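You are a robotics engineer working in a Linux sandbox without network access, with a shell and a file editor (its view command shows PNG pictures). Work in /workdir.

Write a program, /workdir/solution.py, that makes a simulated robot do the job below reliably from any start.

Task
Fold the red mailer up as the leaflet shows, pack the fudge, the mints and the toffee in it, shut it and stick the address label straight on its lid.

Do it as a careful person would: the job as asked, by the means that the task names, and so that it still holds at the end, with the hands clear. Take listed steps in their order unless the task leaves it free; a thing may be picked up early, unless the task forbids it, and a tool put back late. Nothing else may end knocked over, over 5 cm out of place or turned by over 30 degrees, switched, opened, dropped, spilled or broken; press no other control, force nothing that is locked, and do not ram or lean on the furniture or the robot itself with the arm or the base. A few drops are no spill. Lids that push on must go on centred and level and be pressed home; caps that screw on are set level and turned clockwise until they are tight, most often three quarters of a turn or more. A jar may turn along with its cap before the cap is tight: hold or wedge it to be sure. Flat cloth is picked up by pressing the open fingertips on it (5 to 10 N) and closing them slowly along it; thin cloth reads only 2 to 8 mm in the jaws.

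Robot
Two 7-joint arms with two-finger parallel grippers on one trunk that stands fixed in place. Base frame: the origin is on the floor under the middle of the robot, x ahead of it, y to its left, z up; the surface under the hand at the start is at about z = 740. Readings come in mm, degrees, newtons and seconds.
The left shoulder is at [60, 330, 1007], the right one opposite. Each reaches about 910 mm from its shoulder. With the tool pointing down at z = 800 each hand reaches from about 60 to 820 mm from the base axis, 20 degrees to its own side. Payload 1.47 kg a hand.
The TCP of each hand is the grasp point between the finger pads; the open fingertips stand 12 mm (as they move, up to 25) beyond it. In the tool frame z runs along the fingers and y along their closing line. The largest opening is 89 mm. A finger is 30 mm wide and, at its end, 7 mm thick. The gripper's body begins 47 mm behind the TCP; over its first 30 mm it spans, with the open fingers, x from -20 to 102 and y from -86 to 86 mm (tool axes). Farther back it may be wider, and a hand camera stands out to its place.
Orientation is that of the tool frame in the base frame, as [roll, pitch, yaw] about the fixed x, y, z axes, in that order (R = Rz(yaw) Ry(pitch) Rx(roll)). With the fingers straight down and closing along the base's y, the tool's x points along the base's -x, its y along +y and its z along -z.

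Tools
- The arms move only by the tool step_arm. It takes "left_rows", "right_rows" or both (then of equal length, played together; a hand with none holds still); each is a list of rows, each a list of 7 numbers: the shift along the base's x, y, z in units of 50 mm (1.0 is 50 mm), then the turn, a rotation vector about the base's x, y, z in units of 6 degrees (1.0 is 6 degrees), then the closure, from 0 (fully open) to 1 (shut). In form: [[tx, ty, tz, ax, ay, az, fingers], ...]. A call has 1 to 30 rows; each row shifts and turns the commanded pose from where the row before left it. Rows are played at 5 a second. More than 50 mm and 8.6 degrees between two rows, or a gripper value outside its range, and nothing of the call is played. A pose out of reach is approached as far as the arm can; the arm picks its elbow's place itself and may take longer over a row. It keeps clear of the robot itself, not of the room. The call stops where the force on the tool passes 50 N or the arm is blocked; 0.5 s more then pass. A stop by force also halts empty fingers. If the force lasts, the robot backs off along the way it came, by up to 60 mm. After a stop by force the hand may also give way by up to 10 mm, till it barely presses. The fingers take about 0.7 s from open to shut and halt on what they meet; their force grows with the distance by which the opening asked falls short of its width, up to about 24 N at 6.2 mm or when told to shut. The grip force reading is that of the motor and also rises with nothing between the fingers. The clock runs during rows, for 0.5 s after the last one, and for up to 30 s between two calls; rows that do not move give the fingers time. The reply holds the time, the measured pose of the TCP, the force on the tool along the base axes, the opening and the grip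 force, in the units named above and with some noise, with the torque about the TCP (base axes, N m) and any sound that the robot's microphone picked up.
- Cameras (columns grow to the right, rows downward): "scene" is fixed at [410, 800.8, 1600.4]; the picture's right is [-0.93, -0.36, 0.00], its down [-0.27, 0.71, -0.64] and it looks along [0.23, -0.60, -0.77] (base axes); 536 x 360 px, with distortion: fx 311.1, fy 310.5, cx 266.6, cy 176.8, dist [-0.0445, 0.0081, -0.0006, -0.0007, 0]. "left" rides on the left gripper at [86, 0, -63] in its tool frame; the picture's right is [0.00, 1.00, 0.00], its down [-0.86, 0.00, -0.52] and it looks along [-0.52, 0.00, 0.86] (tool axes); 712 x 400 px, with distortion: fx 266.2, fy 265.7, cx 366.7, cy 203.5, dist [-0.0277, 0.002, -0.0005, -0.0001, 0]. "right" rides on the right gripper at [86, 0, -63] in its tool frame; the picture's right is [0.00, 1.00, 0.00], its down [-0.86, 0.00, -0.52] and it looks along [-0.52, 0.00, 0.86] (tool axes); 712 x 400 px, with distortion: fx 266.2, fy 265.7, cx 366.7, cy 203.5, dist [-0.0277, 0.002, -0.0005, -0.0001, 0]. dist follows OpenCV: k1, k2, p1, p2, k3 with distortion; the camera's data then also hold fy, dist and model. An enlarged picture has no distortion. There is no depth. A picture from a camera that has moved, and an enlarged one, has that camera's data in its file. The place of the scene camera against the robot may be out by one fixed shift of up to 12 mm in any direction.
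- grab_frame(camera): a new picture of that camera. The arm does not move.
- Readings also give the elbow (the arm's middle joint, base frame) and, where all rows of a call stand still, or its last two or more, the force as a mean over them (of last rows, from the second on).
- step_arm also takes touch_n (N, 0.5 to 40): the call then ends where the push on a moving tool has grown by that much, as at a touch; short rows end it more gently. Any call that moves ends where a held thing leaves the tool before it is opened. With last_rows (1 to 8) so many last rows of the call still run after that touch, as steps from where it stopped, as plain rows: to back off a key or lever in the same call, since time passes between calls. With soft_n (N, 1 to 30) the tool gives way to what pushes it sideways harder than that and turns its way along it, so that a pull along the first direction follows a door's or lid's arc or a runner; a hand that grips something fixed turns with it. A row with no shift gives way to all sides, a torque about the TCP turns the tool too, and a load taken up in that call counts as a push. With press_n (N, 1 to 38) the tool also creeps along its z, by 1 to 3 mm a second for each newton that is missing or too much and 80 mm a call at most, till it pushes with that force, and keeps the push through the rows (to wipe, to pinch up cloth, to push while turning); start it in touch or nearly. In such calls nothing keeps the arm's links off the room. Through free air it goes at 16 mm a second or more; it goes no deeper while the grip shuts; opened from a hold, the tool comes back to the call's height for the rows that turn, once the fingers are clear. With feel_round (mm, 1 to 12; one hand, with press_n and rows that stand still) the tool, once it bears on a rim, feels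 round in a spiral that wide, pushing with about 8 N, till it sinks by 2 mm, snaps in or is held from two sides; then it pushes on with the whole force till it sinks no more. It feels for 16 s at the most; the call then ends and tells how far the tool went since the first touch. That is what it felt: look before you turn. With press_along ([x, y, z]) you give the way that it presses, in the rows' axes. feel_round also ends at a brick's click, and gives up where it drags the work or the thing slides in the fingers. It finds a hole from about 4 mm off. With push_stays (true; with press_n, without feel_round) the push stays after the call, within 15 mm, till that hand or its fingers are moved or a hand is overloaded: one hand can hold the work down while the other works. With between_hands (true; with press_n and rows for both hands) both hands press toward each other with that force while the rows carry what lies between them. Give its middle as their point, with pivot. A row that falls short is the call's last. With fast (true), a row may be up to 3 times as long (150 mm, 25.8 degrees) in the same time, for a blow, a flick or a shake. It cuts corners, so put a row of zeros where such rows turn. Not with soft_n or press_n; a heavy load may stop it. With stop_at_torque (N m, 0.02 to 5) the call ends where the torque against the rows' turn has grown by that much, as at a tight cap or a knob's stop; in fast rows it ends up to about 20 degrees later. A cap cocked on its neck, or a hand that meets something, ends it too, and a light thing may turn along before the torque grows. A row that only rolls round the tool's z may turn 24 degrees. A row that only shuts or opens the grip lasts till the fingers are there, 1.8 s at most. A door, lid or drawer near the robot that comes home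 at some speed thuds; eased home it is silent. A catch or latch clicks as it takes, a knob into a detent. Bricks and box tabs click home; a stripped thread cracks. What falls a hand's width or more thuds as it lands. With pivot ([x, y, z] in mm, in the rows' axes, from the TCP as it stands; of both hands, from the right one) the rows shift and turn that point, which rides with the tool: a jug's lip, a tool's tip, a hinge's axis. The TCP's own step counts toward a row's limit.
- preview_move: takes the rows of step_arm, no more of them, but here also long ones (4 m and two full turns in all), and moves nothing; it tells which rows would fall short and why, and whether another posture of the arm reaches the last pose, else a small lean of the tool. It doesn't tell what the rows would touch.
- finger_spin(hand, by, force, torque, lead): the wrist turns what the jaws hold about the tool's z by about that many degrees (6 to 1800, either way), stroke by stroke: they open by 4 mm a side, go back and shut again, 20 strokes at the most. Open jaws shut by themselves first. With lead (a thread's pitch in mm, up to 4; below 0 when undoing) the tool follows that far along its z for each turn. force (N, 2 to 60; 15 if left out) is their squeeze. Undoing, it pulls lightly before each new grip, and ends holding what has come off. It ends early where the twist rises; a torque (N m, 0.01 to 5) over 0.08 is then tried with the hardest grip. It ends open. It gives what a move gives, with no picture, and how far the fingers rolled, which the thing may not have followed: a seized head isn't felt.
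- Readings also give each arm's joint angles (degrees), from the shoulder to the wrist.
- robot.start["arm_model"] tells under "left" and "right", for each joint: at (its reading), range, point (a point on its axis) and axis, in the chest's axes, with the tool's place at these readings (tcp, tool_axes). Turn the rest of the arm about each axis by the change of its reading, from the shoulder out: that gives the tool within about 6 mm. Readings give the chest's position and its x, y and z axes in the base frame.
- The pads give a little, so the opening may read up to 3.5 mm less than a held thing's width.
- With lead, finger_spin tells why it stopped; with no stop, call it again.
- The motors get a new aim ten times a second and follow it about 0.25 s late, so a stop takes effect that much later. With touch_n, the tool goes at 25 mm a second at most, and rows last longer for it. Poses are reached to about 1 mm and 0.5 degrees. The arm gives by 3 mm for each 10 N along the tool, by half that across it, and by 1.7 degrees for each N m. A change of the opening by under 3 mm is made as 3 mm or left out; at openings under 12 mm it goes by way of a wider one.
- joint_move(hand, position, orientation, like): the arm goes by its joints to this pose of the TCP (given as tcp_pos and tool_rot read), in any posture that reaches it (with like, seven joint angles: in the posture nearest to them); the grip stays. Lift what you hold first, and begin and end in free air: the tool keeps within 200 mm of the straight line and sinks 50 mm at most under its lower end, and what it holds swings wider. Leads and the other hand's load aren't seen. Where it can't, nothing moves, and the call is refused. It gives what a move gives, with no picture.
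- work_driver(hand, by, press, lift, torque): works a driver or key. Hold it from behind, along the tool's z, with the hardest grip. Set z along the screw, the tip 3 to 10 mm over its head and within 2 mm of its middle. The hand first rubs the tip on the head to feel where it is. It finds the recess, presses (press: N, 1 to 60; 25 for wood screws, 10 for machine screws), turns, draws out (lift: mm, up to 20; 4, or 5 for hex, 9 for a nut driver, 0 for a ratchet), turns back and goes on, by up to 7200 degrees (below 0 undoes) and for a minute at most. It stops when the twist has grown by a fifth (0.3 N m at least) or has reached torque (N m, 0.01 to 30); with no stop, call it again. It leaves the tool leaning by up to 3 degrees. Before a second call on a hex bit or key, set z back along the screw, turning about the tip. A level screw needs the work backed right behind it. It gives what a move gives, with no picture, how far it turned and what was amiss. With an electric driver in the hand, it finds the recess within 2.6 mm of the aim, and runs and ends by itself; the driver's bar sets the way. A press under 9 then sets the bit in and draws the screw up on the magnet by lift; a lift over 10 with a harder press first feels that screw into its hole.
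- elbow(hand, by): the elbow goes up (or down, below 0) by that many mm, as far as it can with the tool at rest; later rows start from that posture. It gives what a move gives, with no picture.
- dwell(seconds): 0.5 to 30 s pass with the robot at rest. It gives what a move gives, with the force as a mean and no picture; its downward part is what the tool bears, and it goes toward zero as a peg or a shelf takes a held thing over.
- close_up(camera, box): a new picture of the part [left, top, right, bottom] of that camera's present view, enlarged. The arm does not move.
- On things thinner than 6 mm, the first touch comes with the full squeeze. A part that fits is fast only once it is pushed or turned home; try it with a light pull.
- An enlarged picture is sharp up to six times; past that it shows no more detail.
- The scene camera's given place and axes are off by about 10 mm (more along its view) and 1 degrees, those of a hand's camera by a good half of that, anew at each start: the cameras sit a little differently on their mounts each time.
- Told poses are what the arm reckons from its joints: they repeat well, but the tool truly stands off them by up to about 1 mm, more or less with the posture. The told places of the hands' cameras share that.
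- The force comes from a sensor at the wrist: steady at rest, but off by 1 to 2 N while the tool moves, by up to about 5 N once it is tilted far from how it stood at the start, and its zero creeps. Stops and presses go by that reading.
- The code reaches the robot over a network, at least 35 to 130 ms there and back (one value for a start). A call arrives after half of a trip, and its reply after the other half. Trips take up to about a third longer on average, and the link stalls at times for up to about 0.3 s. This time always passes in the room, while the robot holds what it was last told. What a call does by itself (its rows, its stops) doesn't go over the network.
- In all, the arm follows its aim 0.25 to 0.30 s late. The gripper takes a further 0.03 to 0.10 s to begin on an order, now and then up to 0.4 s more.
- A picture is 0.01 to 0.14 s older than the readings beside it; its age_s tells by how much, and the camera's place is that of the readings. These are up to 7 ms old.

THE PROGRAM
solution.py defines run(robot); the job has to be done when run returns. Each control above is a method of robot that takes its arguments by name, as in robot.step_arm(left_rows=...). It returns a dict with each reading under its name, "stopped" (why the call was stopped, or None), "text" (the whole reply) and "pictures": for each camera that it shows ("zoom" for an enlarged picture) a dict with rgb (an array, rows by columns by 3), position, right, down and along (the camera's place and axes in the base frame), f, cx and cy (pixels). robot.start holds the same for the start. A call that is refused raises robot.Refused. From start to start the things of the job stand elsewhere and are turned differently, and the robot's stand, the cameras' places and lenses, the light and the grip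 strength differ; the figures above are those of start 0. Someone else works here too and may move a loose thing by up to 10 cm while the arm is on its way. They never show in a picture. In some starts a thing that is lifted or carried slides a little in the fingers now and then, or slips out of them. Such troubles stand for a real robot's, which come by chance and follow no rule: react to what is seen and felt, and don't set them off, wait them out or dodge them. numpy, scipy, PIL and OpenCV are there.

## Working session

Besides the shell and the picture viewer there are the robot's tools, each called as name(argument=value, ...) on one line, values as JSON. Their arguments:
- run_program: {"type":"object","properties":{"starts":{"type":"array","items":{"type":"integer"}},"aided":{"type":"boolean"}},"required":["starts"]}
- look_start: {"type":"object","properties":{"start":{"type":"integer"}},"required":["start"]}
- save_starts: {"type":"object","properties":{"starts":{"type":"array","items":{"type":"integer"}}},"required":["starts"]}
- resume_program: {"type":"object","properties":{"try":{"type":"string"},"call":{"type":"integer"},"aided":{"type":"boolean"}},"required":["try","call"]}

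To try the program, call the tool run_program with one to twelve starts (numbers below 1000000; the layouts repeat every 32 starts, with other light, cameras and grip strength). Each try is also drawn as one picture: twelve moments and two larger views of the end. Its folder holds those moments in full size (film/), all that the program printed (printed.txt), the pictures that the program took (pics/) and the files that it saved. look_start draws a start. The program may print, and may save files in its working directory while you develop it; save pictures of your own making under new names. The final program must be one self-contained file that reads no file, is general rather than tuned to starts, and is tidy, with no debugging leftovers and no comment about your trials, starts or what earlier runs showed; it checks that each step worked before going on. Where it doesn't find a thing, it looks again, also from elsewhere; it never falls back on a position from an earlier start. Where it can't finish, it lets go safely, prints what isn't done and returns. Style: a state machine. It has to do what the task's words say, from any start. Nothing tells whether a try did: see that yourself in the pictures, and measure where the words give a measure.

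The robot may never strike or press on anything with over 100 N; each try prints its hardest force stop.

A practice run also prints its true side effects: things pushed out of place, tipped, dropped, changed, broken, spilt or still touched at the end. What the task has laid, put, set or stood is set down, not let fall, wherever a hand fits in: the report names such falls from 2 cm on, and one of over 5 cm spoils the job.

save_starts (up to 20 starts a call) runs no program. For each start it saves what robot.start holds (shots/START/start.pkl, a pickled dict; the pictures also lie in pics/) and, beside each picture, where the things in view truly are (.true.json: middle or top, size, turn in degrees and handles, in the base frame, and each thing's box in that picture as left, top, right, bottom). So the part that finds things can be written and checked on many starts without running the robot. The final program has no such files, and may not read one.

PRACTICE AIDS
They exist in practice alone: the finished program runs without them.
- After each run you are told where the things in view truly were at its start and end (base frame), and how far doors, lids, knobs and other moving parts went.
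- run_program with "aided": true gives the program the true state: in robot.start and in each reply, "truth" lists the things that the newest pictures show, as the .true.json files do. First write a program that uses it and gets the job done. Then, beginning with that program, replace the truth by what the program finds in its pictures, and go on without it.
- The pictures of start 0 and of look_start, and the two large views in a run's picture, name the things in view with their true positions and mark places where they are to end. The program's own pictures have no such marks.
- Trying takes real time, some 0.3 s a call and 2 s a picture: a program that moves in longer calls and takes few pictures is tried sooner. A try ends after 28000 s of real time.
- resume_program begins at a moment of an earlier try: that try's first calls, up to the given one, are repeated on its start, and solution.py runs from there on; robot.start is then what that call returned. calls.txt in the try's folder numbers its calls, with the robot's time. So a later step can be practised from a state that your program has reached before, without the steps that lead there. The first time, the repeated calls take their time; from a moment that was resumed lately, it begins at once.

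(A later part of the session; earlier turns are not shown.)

```bash
cd /workdir && ls && cat lib1.py && cat paths.py
```

```text
body.py
dry.py
exp.sh
geo.py
lib0.py
lib1.py
mont.py
out.sh
paths.py
pics
runs
shots
solution.py
start0
summ.py
tedge.py
vis.py
import numpy as np, math, pickle, re
from scipy.spatial.transform import Rotation as Rot
np.set_printoptions(suppress=True,linewidth=200,precision=1)
def Rm(rpy): return Rot.from_euler('xyz',rpy,degrees=True).as_matrix()
def Rv(v): return Rot.from_rotvec(np.radians(np.asarray(v,float))).as_matrix()
def Rz(a): return Rv([0,0,a])
def rv(R): return np.degrees(Rot.from_matrix(R).as_rotvec())
def sind(a): return math.sin(math.radians(a))
def cosd(a): return math.cos(math.radians(a))
def ori(cam,ldir=0,lean=0):
    """camera side towards angle cam; wrist leaning towards angle ldir"""
    return Rv(np.array([-sind(ldir),cosd(ldir),0])*lean)@Rz(cam)@np.diag([1.,-1,-1])
def ext(gap): return 55*math.sqrt(1-((gap-18)/110)**2)-30.55
HANDS=('left','right'); L,R_=HANDS
class Short(Exception): pass
class B:
    def __init__(s,robot):
        LAST[:]=[s]; s.r=robot; s.last=robot.start; s.p={};s.R={};s.gap={}
        for h in HANDS:
            s.rebase(h,True); s.gap[h]=min(88.7,s.last[h+'_finger_gap'])
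            if s.gap[h]<1.0: s.gap[h]=0
        s.T={}; s.o=np.zeros(3); s.F=np.eye(3); s.take(s.last)
    def rebase(s,h,comp=False):
        s.R[h]=Rm(s.last[h+'_tool_rot']); p=np.array(s.last[h+'_tcp_pos'],float)
        if comp:
            f=s.R[h].T@np.array(s.last[h+'_force'])
            if np.linalg.norm(f)>2.5: p=p-s.R[h]@(f*np.array([.15,.15,.33]))
        s.p[h]=p
    def take(s,r):
        s.now={}
        for t in r.get('truth',[]): s.T[t['name']]=t; s.now[t['name']]=t
    def frame(s,c=None,yaw=None):
        t=s.T.get('red mailer')
        c=t['centre'] if c is None else c; yaw=t['yaw'] if yaw is None else yaw
        s.o=np.array([c[0],c[1],740.]); s.F=Rz(yaw); s.yaw=yaw
    def look(s,*cams):
        o={}
        for c in cams:
            r=s.r.grab_frame(camera=c); s.take(r); o.update(s.now)
        s.now=o; s.show()
    def show(s):
        print('  TRUTH',' '.join(f"{k[11:].replace('right ','R').replace('left ','L').replace(' ','_')}={t['now']:.0f}" for k,t in sorted(s.now.items()) if 'now' in t and abs(t['now'])>=1), *[f"{k}:{t['centre']},{t['yaw']},{t['tilt']}" for k,t in s.now.items() if k in('red mailer',)])
    def pose(s,tip,R,gap=0,side=0,off=(0,0,0)):
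        """tip: box-frame point of the fingertip middle (side 0) or of the pad's edge of finger +-1"""
        Rw=s.F@R
        return (s.o+s.F@np.asarray(tip,float)-Rw@(np.array([0,side*gap/2,ext(gap)])+off),Rw,gap)
    def tip(s,h):
        R=Rm(s.last[h+'_tool_rot']); return s.F.T@(np.array(s.last[h+'_tcp_pos'])+R[:,2]*ext(s.last[h+'_finger_gap'])-s.o)
    def split(s,h,p,R):
        z=-R[:,2]; ax=np.array([-z[1],z[0],0]); n=np.linalg.norm(ax)
        lean=ax/n*math.degrees(math.atan2(n,z[2])) if n>1e-9 else np.zeros(3)
        x=Rv(-lean)@R[:,0]; yaw=math.degrees(math.atan2(x[1],x[0]))
        w=p-150*R[:,2]; az=math.degrees(math.atan2(w[1]-(330 if h=='left' else -330),w[0]-60))+(-12 if h=='left' else 12)
        return lean,(yaw-az+180)%360-180+az
    def between(s,h,a,b,n):
        (p,R,g),(p1,R1,g1)=a,b
        l0,y0=s.split(h,p,R); l1,y1=s.split(h,p1,R1)
        if np.linalg.norm(rv(R1@R.T))<25: y1=y0+(y1-y0+180)%360-180
        return [(p+(p1-p)*t,Rv(l0+(l1-l0)*t)@Rz(y0+(y1-y0)*t)@np.diag([1.,-1,-1]),g+(g1-g)*t) for t in np.arange(1,n+1)/n]
    def count(s,h,a,b,step,turn):
        q=[a]+s.between(h,a,b,8)
        w=max(np.linalg.norm(rv(y[1]@x[1].T)) for x,y in zip(q,q[1:]))*8
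        return max(1,math.ceil(max(np.linalg.norm(b[0]-a[0])/step,w/turn)-1e-3))
    def move(s,left=None,right=None,step=40,turn=8,wait=0,tag='',**kw):
        ways={h:([w] if isinstance(w,tuple) else list(w)) for h,w in zip(HANDS,(left,right)) if w is not None}
        for again in range(12):
            m=max(map(len,ways.values())); path={h:[(s.p[h],s.R[h],s.gap[h])] for h in ways}
            for k in range(m):
                to={h:w[min(k,len(w)-1)] for h,w in ways.items()}
                n=max(s.count(h,path[h][-1],to[h],step,turn) for h in ways)
                for h in ways: path[h]+=s.between(h,path[h][-1],to[h],n)
            rows={}
            for h,q in path.items():
                q+=[q[-1]]*wait
                rows[h]=[[*np.round((y[0]-x[0])/50,6).tolist(),*np.round(rv(y[1]@x[1].T)/6,6).tolist(),float(min(1,max(0,1-y[2]/88.7)))] for x,y in zip(q,q[1:])]
            n=len(rows[h])
            for i in range(0,n,30):
                r=s.last=s.r.step_arm(**{h+'_rows':v[i:i+30] for h,v in rows.items()},**kw)
                notes=[l for l in r['text'].split('\n') if not l.startswith(('left_','right_','chest','clock','left joints','right joints'))]
                notes=[x for x in notes if 'changed by as much' not in x and 'stops so far' not in x]
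                lost=any('left the tool' in x for x in notes)
                if notes: print('  NOTE','lost' if lost else [x[:170] for x in notes])
                if any('reach' in x for x in notes): s.say('SHORT'); raise Short()
                if r['stopped']: break
            if not lost: break
            k=i+int(re.search(r'stopped in row (\d+)',r['text']).group(1))
            for h in ways: s.rebase(h); s.gap[h]=path[h][min(k,n)][2]; ways[h]=path[h][min(k,n):max(n-wait,min(k,n))+1]
        for h,q in path.items():
            s.p[h],s.R[h],s.gap[h]=q[-1]
            if r['stopped'] or any('short' in x for x in notes) or 'press_n' in kw or 'soft_n' in kw: s.rebase(h,True)
        if tag: s.say(tag,list(ways))
        return r
    def say(s,tag='',hs=HANDS):
        r=s.last
        print(f"{r['clock']:6.1f} {tag:10s}",' | '.join(f"{h[0]} {s.tip(h)} F{s.F.T@np.array(r.get(h+'_mean force',r[h+'_force']))} g{r[h+'_finger_gap']}" for h in HANDS if h in hs))
    def by(s,h,d,gap=None,R=None):
        return (s.p[h]+s.F@np.asarray(d,float),s.R[h] if R is None else s.F@R,s.gap[h] if gap is None else gap)
    def touch(s,h,d,n=3,**kw):
        return s.move(**{h:s.by(h,d)},step=4,touch_n=n,tag='touch',**kw)
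    def hold(s,h,n=12,rows=6):
        return s.move(**{h:s.by(h,(0,0,0))},wait=rows,press_n=n,push_stays=True,press_along=[0,0,-1],tag='hold')
    def press(s,h,d,n,rows=6):
        return s.move(**{h:s.by(h,(0,0,0))},wait=rows,press_n=n,press_along=[float(x) for x in s.F@np.asarray(d,float)],tag='press')
    def ang(s,*names):
        s.take(s.last); print('     ',' '.join(f"{n}={s.now['red mailer '+n]['now']:.1f}" if 'red mailer '+n in s.now else n+'=?' for n in names))
    def force(s,h): return s.F.T@np.array(s.last.get(h+'_mean force',s.last[h+'_force']))
    def load(s,h,d,n,k=1.8,most=12):
        d=np.asarray(d,float); gone=0
        while gone<most:
            f=-s.force(h)@d
            if f>n*.85: return True
            st=min(3,max(.6,(n-f)/k)); gone+=st
            s.move(**{h:s.by(h,d*st)},wait=2,tag='load')

def run(robot):
    try: go(robot)
    except Short: pass
    if LAST:
        d={k:v for k,v in LAST[0].last.items() if k!='pictures'}; d['truth']=list(LAST[0].T.values())
        if hasattr(robot,'joint_move'): pickle.dump(d,open('state.pkl','wb'))
LAST=[]
def side_of(R,d): return 1 if (R@[0,1,0])@np.asarray(d,float)>0 else -1
def arc(r,th,u,sg=-1,off=0):
    """point at radius r on the front (sg=-1) or back (sg=1) wall folded by th; off: towards its outer face"""
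    return (u,sg*(59+r*cosd(th)+off*sind(th)),1.4+r*sind(th)-off*cosd(th))
def slack(h,p,R):
    z=R[:,2]; d=p-246.8*z-np.array([60,330 if h=='left' else -330,1007]); a=d@z
    return 648.8-math.hypot(a,np.linalg.norm(d-a*z)-76)
def drag(b,c1,yaw1,n=10,U=150,V=0):
    b.take(b.last); b.frame(); c0,yaw0=b.o[:2].copy(),b.yaw
    P=lambda z:dict(left=b.pose((-U,V,z),ori(-90),75),right=b.pose((U,V,z),ori(-90),75))
    b.move(**P(70)); b.move(**P(7))
    b.move(left=b.by(L,(0,0,0)),right=b.by(R_,(0,0,0)),wait=6,press_n=n,tag='press')
    rel={h:(b.F.T@(b.p[h]-b.o),b.F.T@b.R[h]) for h in HANDS}; way={h:[] for h in HANDS}
    for t in np.linspace(0,1,5)[1:]:
        b.frame(c0+(np.array(c1)-c0)*t,yaw0+(yaw1-yaw0)*t)
        for h in HANDS: way[h].append((b.o+b.F@rel[h][0],b.F@rel[h][1],75))
    b.move(**way,step=10,turn=3,press_n=n,wait=2,tag='drag')
    b.move(**P(90))
    b.look('left')

def turned(b,pose,point,axis,ang):
    """pose turned about the box-frame axis through the box-frame point"""
    Q=Rv(b.F@np.asarray(axis,float)*ang); c=b.o+b.F@np.asarray(point,float)
    return (c+Q@(pose[0]-c),Q@pose[1],pose[2])
def seen(b,*names):
    for c in ('left','right','scene'):
        b.take(b.r.grab_frame(camera=c))
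        if all('red mailer '+n in b.now for n in names): break
    b.show()
def wallpose(b,sg,th,r,u,R):
    p=arc(r,th,u,sg,1.4); return b.pose((u,p[1]+sg*13.5,p[2]+1),R,0)
def overfold(b,h,sg,u,R,target,r=50,c=135):
    for i in range(9):
        b.move(**{h:wallpose(b,sg,min(c,160),r,u,R)[:1]+(R0:=b.F@R,0)} if c<=160 else {h:(wallpose(b,sg,160,r,u,R)[0]-[0,0,(c-160)*.85],b.F@R,0)},step=4,wait=1)
        t=b.tip(h); th=180-math.degrees(math.atan2(t[2]-3.9,59-sg*t[1]+13.5))
        print('   over',round(c),round(th,1),b.force(h),end=''); b.look(h)
        if th>target-1 or b.force(h)[2]>34: break
        c+=min(12,(target-th)*1.3)
def front(b,target=157):
    b.frame(); RH=ori(-90,180,20); U=45
    b.move(left=[b.pose((-45,15,70),RH,0),b.pose((-45,18,10),RH,0)],right=b.pose((U+30,-140,90),ori(0,-90,25),0))
    b.hold(L,25)
    def scoop(th,pre):
        lam=25; a=np.array([0,-sind(lam),cosd(lam)]); n=np.array([0,cosd(lam),sind(lam)])
        return b.pose(np.array(arc(58,th,U,-1,1.4))-15*a-(6.5-pre)*n,ori(0,-90,lam),0)
    b.move(right=[scoop(0,-10),scoop(0,0)],step=20,tag='scoop')
    for ths in ((4,8,12),(20,30),(40,50,60)):
        b.move(right=[scoop(t,np.interp(t,[0,4,25,45],[0,3,3,0])) for t in ths],step=4,wait=1,tag='s'); b.look('right')
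    def push(th):
        lam=max(0,25-(th-65)*.7); p=np.array(arc(np.interp(th,[65,110],[43,50]),th,U,-1,1.4))
        return b.pose(p-6.5*np.array([0,cosd(lam),sind(lam)]),ori(0,-90,lam),0)
    b.move(right=[push(t) for t in range(70,131,10)],step=6,wait=1,tag='p'); b.look('right')
    def at(c): 
        p=np.array(arc(50,min(c,160),U,-1,1.4)); return b.pose(p+[0,-5,1-max(0,c-160)*.85],ori(0),0)
    c=140
    for i in range(9):
        b.move(right=at(c),step=4,wait=1)
        t=b.tip(R_); th=180-math.degrees(math.atan2(t[2]-3.9,59+t[1]+5))
        print('   over',round(c),round(th,1),b.force(R_),end=''); b.look('right')
        if th>target-1 or b.force(R_)[2]>34: break
        c+=min(12,(target-th)*1.3)
    b.move(right=[at(t) for t in (150,135,120,105,90)]+[b.pose((U,-90,60),ori(0),0),b.pose((U+60,-90,120),ori(0),0)],step=12); b.look('right')
def other(h): return L if h==R_ else R_
def tool(cam,lu=0,lv=0): return Rv([-lv,lu,0])@Rv([0,0,cam])@np.diag([1.,-1,-1])
FING=np.array([[i*x,j*y,z] for x,y,z in [(15,6.5,0),(15,6.5,-25),(9,13,-8.5),(9,13,-25)] for i in (1,-1) for j in (1,-1)])
MIR=np.diag([-1.,1,1])
def mirror(s,pose):
    tip,R,gap=pose
    return (np.asarray(tip,float),R,gap) if s>0 else (MIR@tip,MIR@R@np.diag([1.,-1,1]),gap)
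def against(c,n,R):
    n=np.asarray(n,float); return np.asarray(c,float)+n*(1.35-(FING@R.T@n).min())
def earpose(sg,phi):
    I=lambda x,y:float(np.interp(phi,x,y))
    if sg>0:
        R=tool(-90,I([40,90,130,170],[52,32,16,8]),I([20,60,100,170],[0,-8,-15,-23])); r=I([0,60,120],[42,36,34]); z=I([40,110],[13,15])
    else: R=tool(-90,I([60,130],[20,10]),0); r=36; z=12
    c,s=cosd(phi),sind(phi)
    return against([99.8+r*c,sg*(60-r*s),z],[s,sg*c,0],R),R,0
def chainpose(th,v=-15):
    R=tool(-90,np.interp(th,[45,90],[45,8])); c,s=cosd(th),sind(th)
    return np.array([103.2+106*c,v,1.4+106*s])+np.array([s,0,-c])*np.interp(th,[45,90],[9,12]),R,0
def rollpose(u,z,gap=62,v=-12):
    """u,z: the inner finger's pad edge"""
    return np.array([u+gap/2,v,z]),tool(-90,0,-6),gap
def M(b,s,pose): return b.pose(*mirror(s,pose))
def grip_front(b,h,u=50):
    s=1 if h==R_ else -1; R=tool(0,20)
    b.move(**{h:[M(b,s,(np.array([u+30,-63,110]),R,36)),M(b,s,(np.array([u,-61,21]),R,36))]})
    b.move(**{h:M(b,s,(np.array([u,-59,20]),R,0))},step=1,wait=3,tag='grip')
def ears(b,h,top=176):
    s=1 if h==R_ else -1; P=lambda p:M(b,s,p); sh=lambda p,d:(p[0]+d,p[1],p[2])
    a=earpose(1,-45)
    b.move(**{h:[P(sh(a,(110,0,90))),P(sh(a,(70,0,10))),P(a)]},tag='back0')
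    b.move(**{h:[P(earpose(1,p)) for p in list(range(-30,top-5,15))+[top]]},step=12,wait=2,tag='back1'); b.look(other(h))
    e=earpose(1,80)
    b.move(**{h:[P(earpose(1,p)) for p in (160,140,120,100,80)]+[P(sh(e,(25,0,10))),P(sh(e,(45,-30,85)))]},step=20); b.look(other(h))
    a=earpose(-1,-48)
    b.move(**{h:[P(sh(a,(20,0,75))),P(a)]},tag='front0')
    b.move(**{h:[P(earpose(-1,p)) for p in list(range(-30,top-5,15))+[top]]},step=12,wait=2,tag='front1'); b.look(other(h))
    e=earpose(-1,80)
    b.move(**{h:[P(earpose(-1,p)) for p in (160,140,120,100,80)]+[P(sh(e,(25,0,10))),P(sh(e,(100,0,60)))]},step=20); b.look(other(h))
def side_wall(b,h):
    s=1 if h==R_ else -1; o=other(h); P=lambda p:M(b,s,p); sh=lambda p,d:(p[0]+d,p[1],p[2])
    level=(b.p[o],b.R[o],0); tilt=turned(b,level,(-s*103,0,0),(0,-s,0),6)
    a=chainpose(10)
    b.move(**{h:[P(sh(a,(50,0,50))),P(sh(a,(35,0,-1)))],o:tilt})
    b.move(**{h:[P(sh(a,(0,0,-1))),P(chainpose(15)),P(chainpose(25))],o:[tilt,tilt,level]},step=15)
    b.move(**{h:[P(chainpose(t)) for t in (35,45,55,65,75,85,90)]+[P(rollpose(112,106))]},step=20,wait=1,tag='up')
    b.move(**{h:[P(rollpose(*p)) for p in [(100,105),(85,101),(72,92),(62,80),(56,66)]]},step=10,wait=1,tag='over'); b.look(o)
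    W=lambda u,z,g:P((np.array([u,22,z]),tool(-90,0,-40),g))
    b.move(**{h:[P(rollpose(54,45)),W(86,30,62)]},step=10,wait=1,tag='down'); b.look(o)
    b.move(**{h:[W(90,28,45),W(96,27,28),W(99.8,25,15)]},step=3,wait=1,tag='in'); b.look(o)
    for z in (22,20.5,19,21):
        for g in (15,7):
            r=b.move(**{h:W(99.8,z,g)},wait=2,tag='home'); b.look(o)
            if 'click' in r['text']: break
        if 'click' in r['text']: break
    b.move(**{h:W(99.8,28,26)},wait=2); b.move(**{h:[P((np.array([99.8,-20,80]),tool(-90,0,-40),26)),P((np.array([100,-40,130]),tool(-90,0,-10),26))]}); b.look(h)
def let_go(b,h):
    s=1 if h==R_ else -1
    b.move(**{h:b.by(h,(0,0,0),30)},wait=2); b.move(**{h:[b.by(h,(s*30,0,90),30),M(b,s,(np.array([240,0,130]),tool(-90,20),0))]})
```

```bash
cd /workdir && cat geo.py && cat exp.sh out.sh mont.py && cat body.py && cat vis.py
```

```text
"""offline clearance model: gripper (boxes) against the mailer's panels (point clouds), in the box frame"""
import numpy as np, math, cv2
from scipy.spatial.transform import Rotation as Rot
def Rv(v): return Rot.from_rotvec(np.radians(np.asarray(v,float))).as_matrix()
def ext(gap): return 55*math.sqrt(1-((gap-18)/110)**2)-30.55
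def tool(cam,lu=0,lv=0): return Rv([-lv,lu,0])@Rv([0,0,cam])@np.diag([1.,-1,-1])
def fill(poly,st=3):
    poly=np.array(poly,'f4'); lo,hi=poly.min(0),poly.max(0)
    g=np.stack(np.meshgrid(np.arange(lo[0],hi[0],st*1.5),np.arange(lo[1],hi[1],st*1.5)),-1).reshape(-1,2)
    g=[p for p in g if cv2.pointPolygonTest(poly,(float(p[0]),float(p[1])),False)>=0]
    for a,b in zip(poly,np.roll(poly,-1,0)): g+=list(np.linspace(a,b,int(np.linalg.norm(b-a)/2)+2))
    return np.array(g)
SH={ # (along hinge, away from hinge)
 'base':[(-103.2,-59),(103.2,-59),(103.2,59),(-103.2,59)],
 'wall':[(-99.8,0),(99.8,0),(99.8,58),(-99.8,58)],
 'ear':[(3,0),(56,0),(56,40),(44,54),(3,54)],
 'lid':[(-91.5,0),(91.5,0),(91.5,114.3),(-91.5,114.3)],
 'wing':[(3,0),(106,0),(101,30),(89,48),(49,48)],
 'flap':[(-86,0),(86,0),(84,35),(68,51.4),(-68,51.4),(-84,35)],
 'outer':[(-60,0),(60,0),(60,58),(-60,58)],'top':[(-57,0),(57,0),(57,6.8),(-57,6.8)],
 'inner':[(-55,0),(55,0),(52,57),(38,57),(38,60),(-38,60),(-38,57),(-52,57)]}
PT={k:fill(v) for k,v in SH.items()}
def cs(a): return math.cos(math.radians(a)),math.sin(math.radians(a))
def frames(A):
    """name -> (shape, origin, along, away)"""
    g=lambda k:A.get(k,0); U,V,Z=np.eye(3); out={'base':('base',1.4*Z,U,V)}
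    def fold(d,n,a): c,s=cs(a); return c*d+s*n,c*n-s*d
    for nm,sg in (('front',-1),('back',1)):
        o=np.array([0,sg*59,1.4]); d,n=fold(sg*V,Z,g(nm)); out[nm]=('wall',o,U,d)
        for sn,s in (('L',-1),('R',1)):
            out[sn+nm]=('ear',o+s*99.8*U,d,fold(s*U,n,g(sn+nm))[0])
    o=o+58.3*d; d,n=fold(d,n,g('lid')); out['lid']=('lid',o,U,d)
    out['flap']=('flap',o+114.3*d,U,fold(d,n,g('flap'))[0])
    for sn,s in (('L',-1),('R',1)):
        out[sn+'wing']=('wing',o+s*91.5*U,d,fold(s*U,n,g(sn+'wing'))[0])
        p=np.array([s*103.2,0,1.4]); e,m=s*U,Z
        for k,l in (('outer',58),('top',6.8),('inner',57)):
            e,m=fold(e,m,g(sn+k)); out[sn+k]=(k,p,V,e); p=p+l*e
    return out
def panels(A): return {k:o+PT[s][:,:1]*a+PT[s][:,1:]*b for k,(s,o,a,b) in frames(A).items()}
def parts(gap):
    """name, centre, axes, half sizes in the tool frame, origin at the fingertip middle"""
    e=ext(gap); I=np.eye(3); P=[]
    def box(n,x,y,z): P.append((n,np.array([sum(x),sum(y),sum(z)])/2-[0,0,e],I,np.abs([x[1]-x[0],y[1]-y[0],z[1]-z[0]])/2))
    def bar(n,a,b,w,h,ax):
        a,b=np.array(a,float),np.array(b,float); d=b-a; l=np.linalg.norm(d); d/=l
        P.append((n,(a+b)/2-[0,0,e],np.stack([ax,np.cross(d,ax),d],1),np.array([w,h,l/2+h*.5])))
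    el=[np.interp(gap,[0,30,60,88.7],v) for v in ([47,60,73,82],[-43,-50,-60,-72])]
    for s in (-1,1):
        box('pad',(-15,15),(s*gap/2,s*(gap/2+6.5)),(e-41,e))
        box('pad',(-9,9),(s*(gap/2+6.5),s*(gap/2+13)),(e-45,e-8.5))
        k=(0,s*(gap/2+9),e-46)
        bar('link',k,(0,s*el[0],el[1]),13,7,I[0]); bar('link',(0,s*el[0],el[1]),(0,s*42,-85),13,7,I[0]); bar('link',k,(0,s*(14+gap*.15),-60),13,6,I[0])
    box('body',(-24,24),(-52,52),(-48,-80)); box('body',(-31,31),(-52,52),(-80,-120)); box('body',(-38,38),(-48,48),(-120,-165))
    box('wrist',(-42,42),(-42,42),(-165,-290)); box('block',(-60,-30),(-21,21),(-128,-84))
    bar('cam',(101,0,-92),(88,0,-70),15,14,I[1]); bar('cam',(36,0,-126),(95,0,-90),6,6,I[1])
    return P
def corners(c,A,h): return c+(np.array([[i,j,k] for i in(-1,1) for j in(-1,1) for k in(-1,1)])*h)@A.T
def cloud(tip,R,gap):
    g=np.linspace(-1,1,7); G=np.stack(np.meshgrid(g,g,g),-1).reshape(-1,3); G=G[np.abs(G).max(1)==1]
    return np.vstack([np.asarray(tip)+(c+(G*h)@A.T)@R.T for n,c,A,h in parts(gap)])
def clear(pose,A=None,other=None,pts=None):
    """{(part,panel):distance}"""
    tip,R,gap=pose; pts=dict(pts or panels(A)); out={}
    if other is not None: pts['HAND']=cloud(*other)
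    names=list(pts); allp=(np.vstack([pts[k] for k in names])-tip)@R; idx=np.cumsum([0]+[len(pts[k]) for k in names])[:-1]
    for n,c,X,h in parts(gap):
        q=np.abs((allp-c)@X)-h; d=np.linalg.norm(np.maximum(q,0),axis=1)+np.minimum(q.max(1),0)
        for k,m in zip(names,np.minimum.reduceat(d,idx)): out[n,k]=min(out.get((n,k),1e9),m-(0 if k=='HAND' else 1.35))
        out[n,'table']=min(out.get((n,'table'),1e9),(np.asarray(tip)+corners(c,X,h)@R.T)[:,2].min())
    return out
def report(tag,pose,A,other=None,lim=12):
    c=clear(pose,A,other); print(tag,np.round(pose[0]),' '.join(f'{a}/{b}:{d:.1f}' for (a,b),d in sorted(c.items(),key=lambda x:x[1]) if d<lim))
def draw(states,path='pics/g.png',az=(-60,),el=25,s=1.2,size=(420,400)):
    rows=[]
    for a in az:
        ims=[]
        for A,poses in states:
            ca,sa=cs(a); ce,se=cs(el); w=np.array([ca*ce,sa*ce,se]); r=np.array([-sa,ca,0]); up=np.cross(w,r)
            im=np.full((size[1],size[0],3),255,'u1'); F=[]
            for k,(sh,o,x,y) in frames(A).items():
                P=np.array([o+p[0]*x+p[1]*y for p in SH[sh]]); F.append((-1e3 if P[:,2].max()<4 else P.mean(0)@w,P,(60,60,220)))
            for tip,R,gap in poses:
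                for n,c,X,h in parts(gap):
                    if n!='wrist': P=np.asarray(tip)+corners(c,X,h)@R.T; F.append((P.mean(0)@w,P,(70,70,70) if n!='body' else (200,200,200)))
            for d,P,col in sorted(F,key=lambda f:f[0]):
                q=np.stack([size[0]/2+(P@r)*s,size[1]*.8-(P@up)*s],1).astype('i4'); q=cv2.convexHull(q) if len(P)==8 and col[2]!=220 else q
                o=im.copy(); cv2.fillPoly(o,[q],col); im=cv2.addWeighted(o,.6,im,.4,0); cv2.polylines(im,[q],True,(0,0,0))
            ims.append(im)
        rows.append(np.hstack(ims))
    cv2.imwrite(path,np.vstack(rows))
#!/bin/bash
cat > body.py; cat lib1.py paths.py body.py > solution.py; date +%T; python3 dry.py ${1:-0} 2>&1 | tail -12
#!/bin/bash
d=$(ls -d /workdir/runs/* | tail -1); [ -n "$1" ] && d=$(ls -d /workdir/runs/$(printf %03d $1)_*); echo $d; date +%T; cut -c1-${2:-260} $d/printed.txt
import sys,glob
from PIL import Image,ImageDraw
# usage: mont.py run pattern [cols] [scale] [first] [count]
run=glob.glob(f'runs/{int(sys.argv[1]):03d}_*')[0]; pat=sys.argv[2] if len(sys.argv)>2 else '*'
cols=int(sys.argv[3]) if len(sys.argv)>3 else 2; sc=float(sys.argv[4]) if len(sys.argv)>4 else 1
a=int(sys.argv[5]) if len(sys.argv)>5 else 0; n=int(sys.argv[6]) if len(sys.argv)>6 else 99
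fs=[f for f in sorted(glob.glob(f'{run}/pics/{pat}.png')) if '/000_' not in f] if not pat.startswith('/') else sorted(glob.glob(run+pat))
fs=fs[a:][:n]
ims=[Image.open(f).convert('RGB') for f in fs]
w=int(max(i.width for i in ims)*sc);h=int(max(i.height for i in ims)*sc)
W=Image.new('RGB',(w*cols,h*((len(ims)+cols-1)//cols)))
for k,(f,i) in enumerate(zip(fs,ims)):
    i=i.resize((int(i.width*sc),int(i.height*sc)),Image.LANCZOS); ImageDraw.Draw(i).text((3,3),f.split('/')[-1],fill=(255,255,0)); W.paste(i,((k%cols)*w,(k//cols)*h))
W.save('pics/m.png'); print(len(fs),W.size)
def go(robot):
    b=B(robot); b.look('scene'); b.frame()
    edge={419:247,552:450,527:355,420:288}[round(b.o[0])]
    c=np.array([edge+80,b.o[1]*.6])
    drag(b,c,-90); b.look('right','scene'); b.frame()
    if abs(b.o[0]-c[0])>6 or abs(b.yaw+90)>4: drag(b,c+(c-b.o[:2])*.3,-90); b.look('scene'); b.frame()
    front(b,166); b.look('left','scene')
import numpy as np, json, cv2
from PIL import Image
def load(path):
    c=json.load(open(path.replace('.png','.json'))); c['rgb']=np.array(Image.open(path).convert('RGB')); return c
def project(c,P):
    d=np.asarray(P,float)-np.asarray(c['position'])
    z=d@np.asarray(c['along']); x=d@np.asarray(c['right'])/z; y=d@np.asarray(c['down'])/z
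    k=c.get('dist')
    if k is not None:
        r2=x*x+y*y; f=1+k[0]*r2+k[1]*r2*r2+k[4]*r2**3
        x,y=x*f+2*k[2]*x*y+k[3]*(r2+2*x*x), y*f+k[2]*(r2+2*y*y)+2*k[3]*x*y
    return np.stack([c['f']*x+c['cx'],c.get('fy',c['f'])*y+c['cy']],-1),z
def ortho(c,o,yaw,ur,vr,z,s=3):
    u=np.arange(ur[0],ur[1],1/s); v=np.arange(vr[1],vr[0],-1/s)
    U,V=np.meshgrid(u,v); a=np.radians(yaw)
    P=np.stack([o[0]+U*np.cos(a)-V*np.sin(a),o[1]+U*np.sin(a)+V*np.cos(a),np.full_like(U,z)],-1)
    q,zz=project(c,P)
    return cv2.remap(c['rgb'],q[...,0].astype('f4'),q[...,1].astype('f4'),cv2.INTER_CUBIC)
def grid(im,ur,vr,s,st=20):
    im=im.copy()
    for u in range(int(np.ceil(ur[0]/st))*st,ur[1],st):
        for v in range(int(np.ceil(vr[0]/st))*st,vr[1],st):
            cv2.circle(im,(int((u-ur[0])*s),int((vr[1]-v)*s)),1,(255,255,255),-1)
        cv2.putText(im,str(u),(int((u-ur[0])*s)-10,12),0,.35,(255,255,0))
    for v in range(int(np.ceil(vr[0]/st))*st,vr[1],st): cv2.putText(im,str(v),(2,int((vr[1]-v)*s)+4),0,.35,(255,255,0))
    return im
```

```bash
cd /workdir && ls runs && cat dry.py && ls start0/pics && ls shots/0 shots/0/pics && cat shots/0/pics/*scene.true.json | head -80
```

```text
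003_start0
004_start0
005_start0
006_start0
007_start0
008_start0
009_start0
010_start0
011_start0
012_start0
013_start0
014_start0
015_start0
016_start0
017_start0
018_start0
019_start0
020_start0
021_start0
022_start0
023_start0
024_start0
025_start0
026_start0
027_start0
028_start0
029_start0
030_start0
031_start0
032_start0
033_start0
034_start16
034_start21
034_start22
034_start29
"""dry run of solution.py on a kinematic stand-in: reports reach slack; usage dry.py [start | state.pkl]"""
import sys,pickle,json,numpy as np,importlib.util,io,contextlib
from scipy.spatial.transform import Rotation as Rot
spec=importlib.util.spec_from_file_location('s','solution.py'); S=importlib.util.module_from_spec(spec); spec.loader.exec_module(S)
class Fake:
    class Refused(Exception): pass
    def __init__(s,a):
        if a.isdigit():
            s.start=pickle.load(open(f'shots/{a}/start.pkl','rb')); T={}
            for c in ('scene','left','right'):
                for t in json.load(open(f'shots/{a}/pics/000_{c}.true.json'))['things']: T[t['name']]=t
            s.start['truth']=list(T.values())
        else: s.start=pickle.load(open(a,'rb'))
        s.st=dict(s.start); s.n=0; s.st['stopped']=None; s.st['text']=''; s.worst={}
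    def step_arm(s,**k):
        s.n+=1; n=0
        for h in ('left','right'):
            rows=k.get(h+'_rows')
            if rows is None: continue
            n=len(rows); p=np.array(s.st[h+'_tcp_pos'],float); R=S.Rm(s.st[h+'_tool_rot']); w=1e9
            for r in rows:
                assert np.linalg.norm(r[:3])<=1.001 and np.linalg.norm(r[3:6])*6<=8.61,r
                p=p+50*np.array(r[:3]); R=S.Rv(6*np.array(r[3:6]))@R; w=min(w,S.slack(h,p,R))
            if w<25: print(f'call {s.n} {h} slack {w:.0f} at {p.round()}',file=sys.stderr)
            s.st[h+'_tcp_pos']=list(p); s.st[h+'_tool_rot']=list(Rot.from_matrix(R).as_euler('xyz',degrees=True)); s.st[h+'_finger_gap']=round(88.7*(1-rows[-1][6]),1)
            s.st[h+'_force']=[0,0,0]; s.st.pop(h+'_mean force',None)
        s.st['clock']+=n*.2+.6
        return dict(s.st)
    def grab_frame(s,**k): s.n+=1; return dict(s.st)
    close_up=dwell=grab_frame
f=Fake(sys.argv[1] if len(sys.argv)>1 else '0')
with contextlib.redirect_stdout(io.StringIO()): S.run(f)
print('dry ok: calls',f.n,'clock',round(f.st['clock']))
000_left.json
000_left.png
000_right.json
000_right.png
000_scene.json
000_scene.png
shots/0:
pics
start.pkl

shots/0/pics:
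000_left.json
000_left.png
000_left.true.json
000_right.json
000_right.png
000_right.true.json
000_scene.json
000_scene.png
000_scene.true.json
{"time_s": 0.0, "things": [{"name": "red mailer", "centre": [525.0, 89.0, 741.0], "size": [206.0, 118.0, 3.0], "yaw": -85.0, "tilt": 0, "foot_top_z": [740.0, 743.0], "box": [290, 150, 332, 199]}, {"name": "fudge", "centre": [573.0, 452.0, 749.0], "size": [90.0, 50.0, 19.0], "yaw": 178.0, "tilt": 0, "foot_top_z": [740.0, 759.0], "box": [246, 242, 281, 270]}, {"name": "red mailer inside", "top": [529.0, 90.0, 743.0], "size": [162.0, 91.0], "yaw": -85.0}, {"name": "mints", "centre": [502.0, 538.0, 749.0], "size": [75.0, 48.0, 18.0], "yaw": -22.0, "tilt": 0, "foot_top_z": [740.0, 758.0], "box": [261, 276, 292, 308]}, {"name": "toffee", "centre": [504.0, -200.0, 749.0], "size": [90.0, 48.0, 19.0], "yaw": -159.0, "tilt": 0, "foot_top_z": [740.0, 759.0], "box": [324, 117, 348, 129]}, {"name": "address label", "centre": [749.0, -229.0, 810.0], "size": [64.0, 92.0, 0.0], "yaw": -56.0, "tilt": 0, "foot_top_z": [809.0, 811.0], "box": [270, 88, 295, 100]}, {"name": "red mailer right wall top", "centre": [540.0, -75.0, 741.0], "moves": "turns", "axis": [-1.0, -0.09, 0.0], "pivot": [540.0, -71.0, 741.0], "now": 0.0, "shut_open": [90.0, 0.0], "box": [305, 139, 334, 145]}, {"name": "red mailer right outer wall", "centre": [537.0, -43.0, 741.0], "moves": "turns", "axis": [-1.0, -0.09, 0.0], "pivot": [534.0, -14.0, 741.0], "now": -0.0, "shut_open": [90.0, 0.0], "box": [302, 140, 335, 155]}, {"name": "red mailer right inner wall", "centre": [543.0, -107.0, 741.0], "handles": [[545.0, -127.0, 741.0]], "moves": "turns", "axis": [-1.0, -0.09, 0.0], "pivot": [540.0, -78.0, 741.0], "now": 0.0, "shut_open": [90.0, 0.0], "box": [305, 129, 335, 144]}, {"name":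 "red mailer right back ear", "centre": [623.0, -28.0, 741.0], "handles": [[621.0, -49.0, 741.0]], "moves": "turns", "axis": [-1.0, -0.09, 0.0], "pivot": [622.0, -2.0, 741.0], "now": 0.0, "shut_open": [90.0, 0.0], "box": [287, 139, 303, 151]}, {"name": "red mailer right front ear", "centre": [450.0, -44.0, 741.0], "handles": [[456.0, -65.0, 741.0]], "moves": "turns", "axis": [-1.0, -0.09, 0.0], "pivot": [446.0, -19.0, 741.0], "now": -0.0, "shut_open": [90.0, 0.0], "box": [333, 147, 348, 159]}, {"name": "red mailer left front ear", "centre": [426.0, 206.0, 741.0], "handles": [[428.0, 228.0, 741.0]], "moves": "turns", "axis": [1.0, 0.09, 0.0], "pivot": [427.0, 180.0, 741.0], "now": -0.0, "shut_open": [90.0, 0.0], "box": [323, 198, 341, 215]}, {"name": "red mailer right lid wing", "centre": [710.0, -7.0, 741.0], "handles": [[724.0, -26.0, 741.0]], "moves": "turns", "axis": [-1.0, -0.09, 0.0], "pivot": [705.0, 14.0, 741.0], "now": 0.0, "shut_open": [90.0, 0.0], "box": [261, 136, 286, 149]}, {"name": "red mailer back wall", "centre": [612.0, 97.0, 741.0], "moves": "turns", "axis": [0.09, -1.0, 0.0], "pivot": [583.0, 95.0, 741.0], "now": -0.0, "shut_open": [90.0, 0.0], "box": [274, 148, 301, 191]}, {"name": "red mailer front wall", "centre": [437.0, 81.0, 741.0], "moves": "turns", "axis": [-0.09, 1.0, 0.0], "pivot": [466.0, 84.0, 741.0], "now": 0.0, "shut_open": [90.0, 0.0], "box": [324, 156, 348, 203]}, {"name": "red mailer left inner wall", "centre": [506.0, 285.0, 741.0], "handles": [[504.0, 306.0, 741.0]], "moves": "turns", "axis": [1.0, 0.09, 0.0], "pivot": [509.0, 256.0, 741.0], "now": 0.0, "shut_open": [90.0, 0.0], "box": [283, 207, 320, 229]}]}
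```

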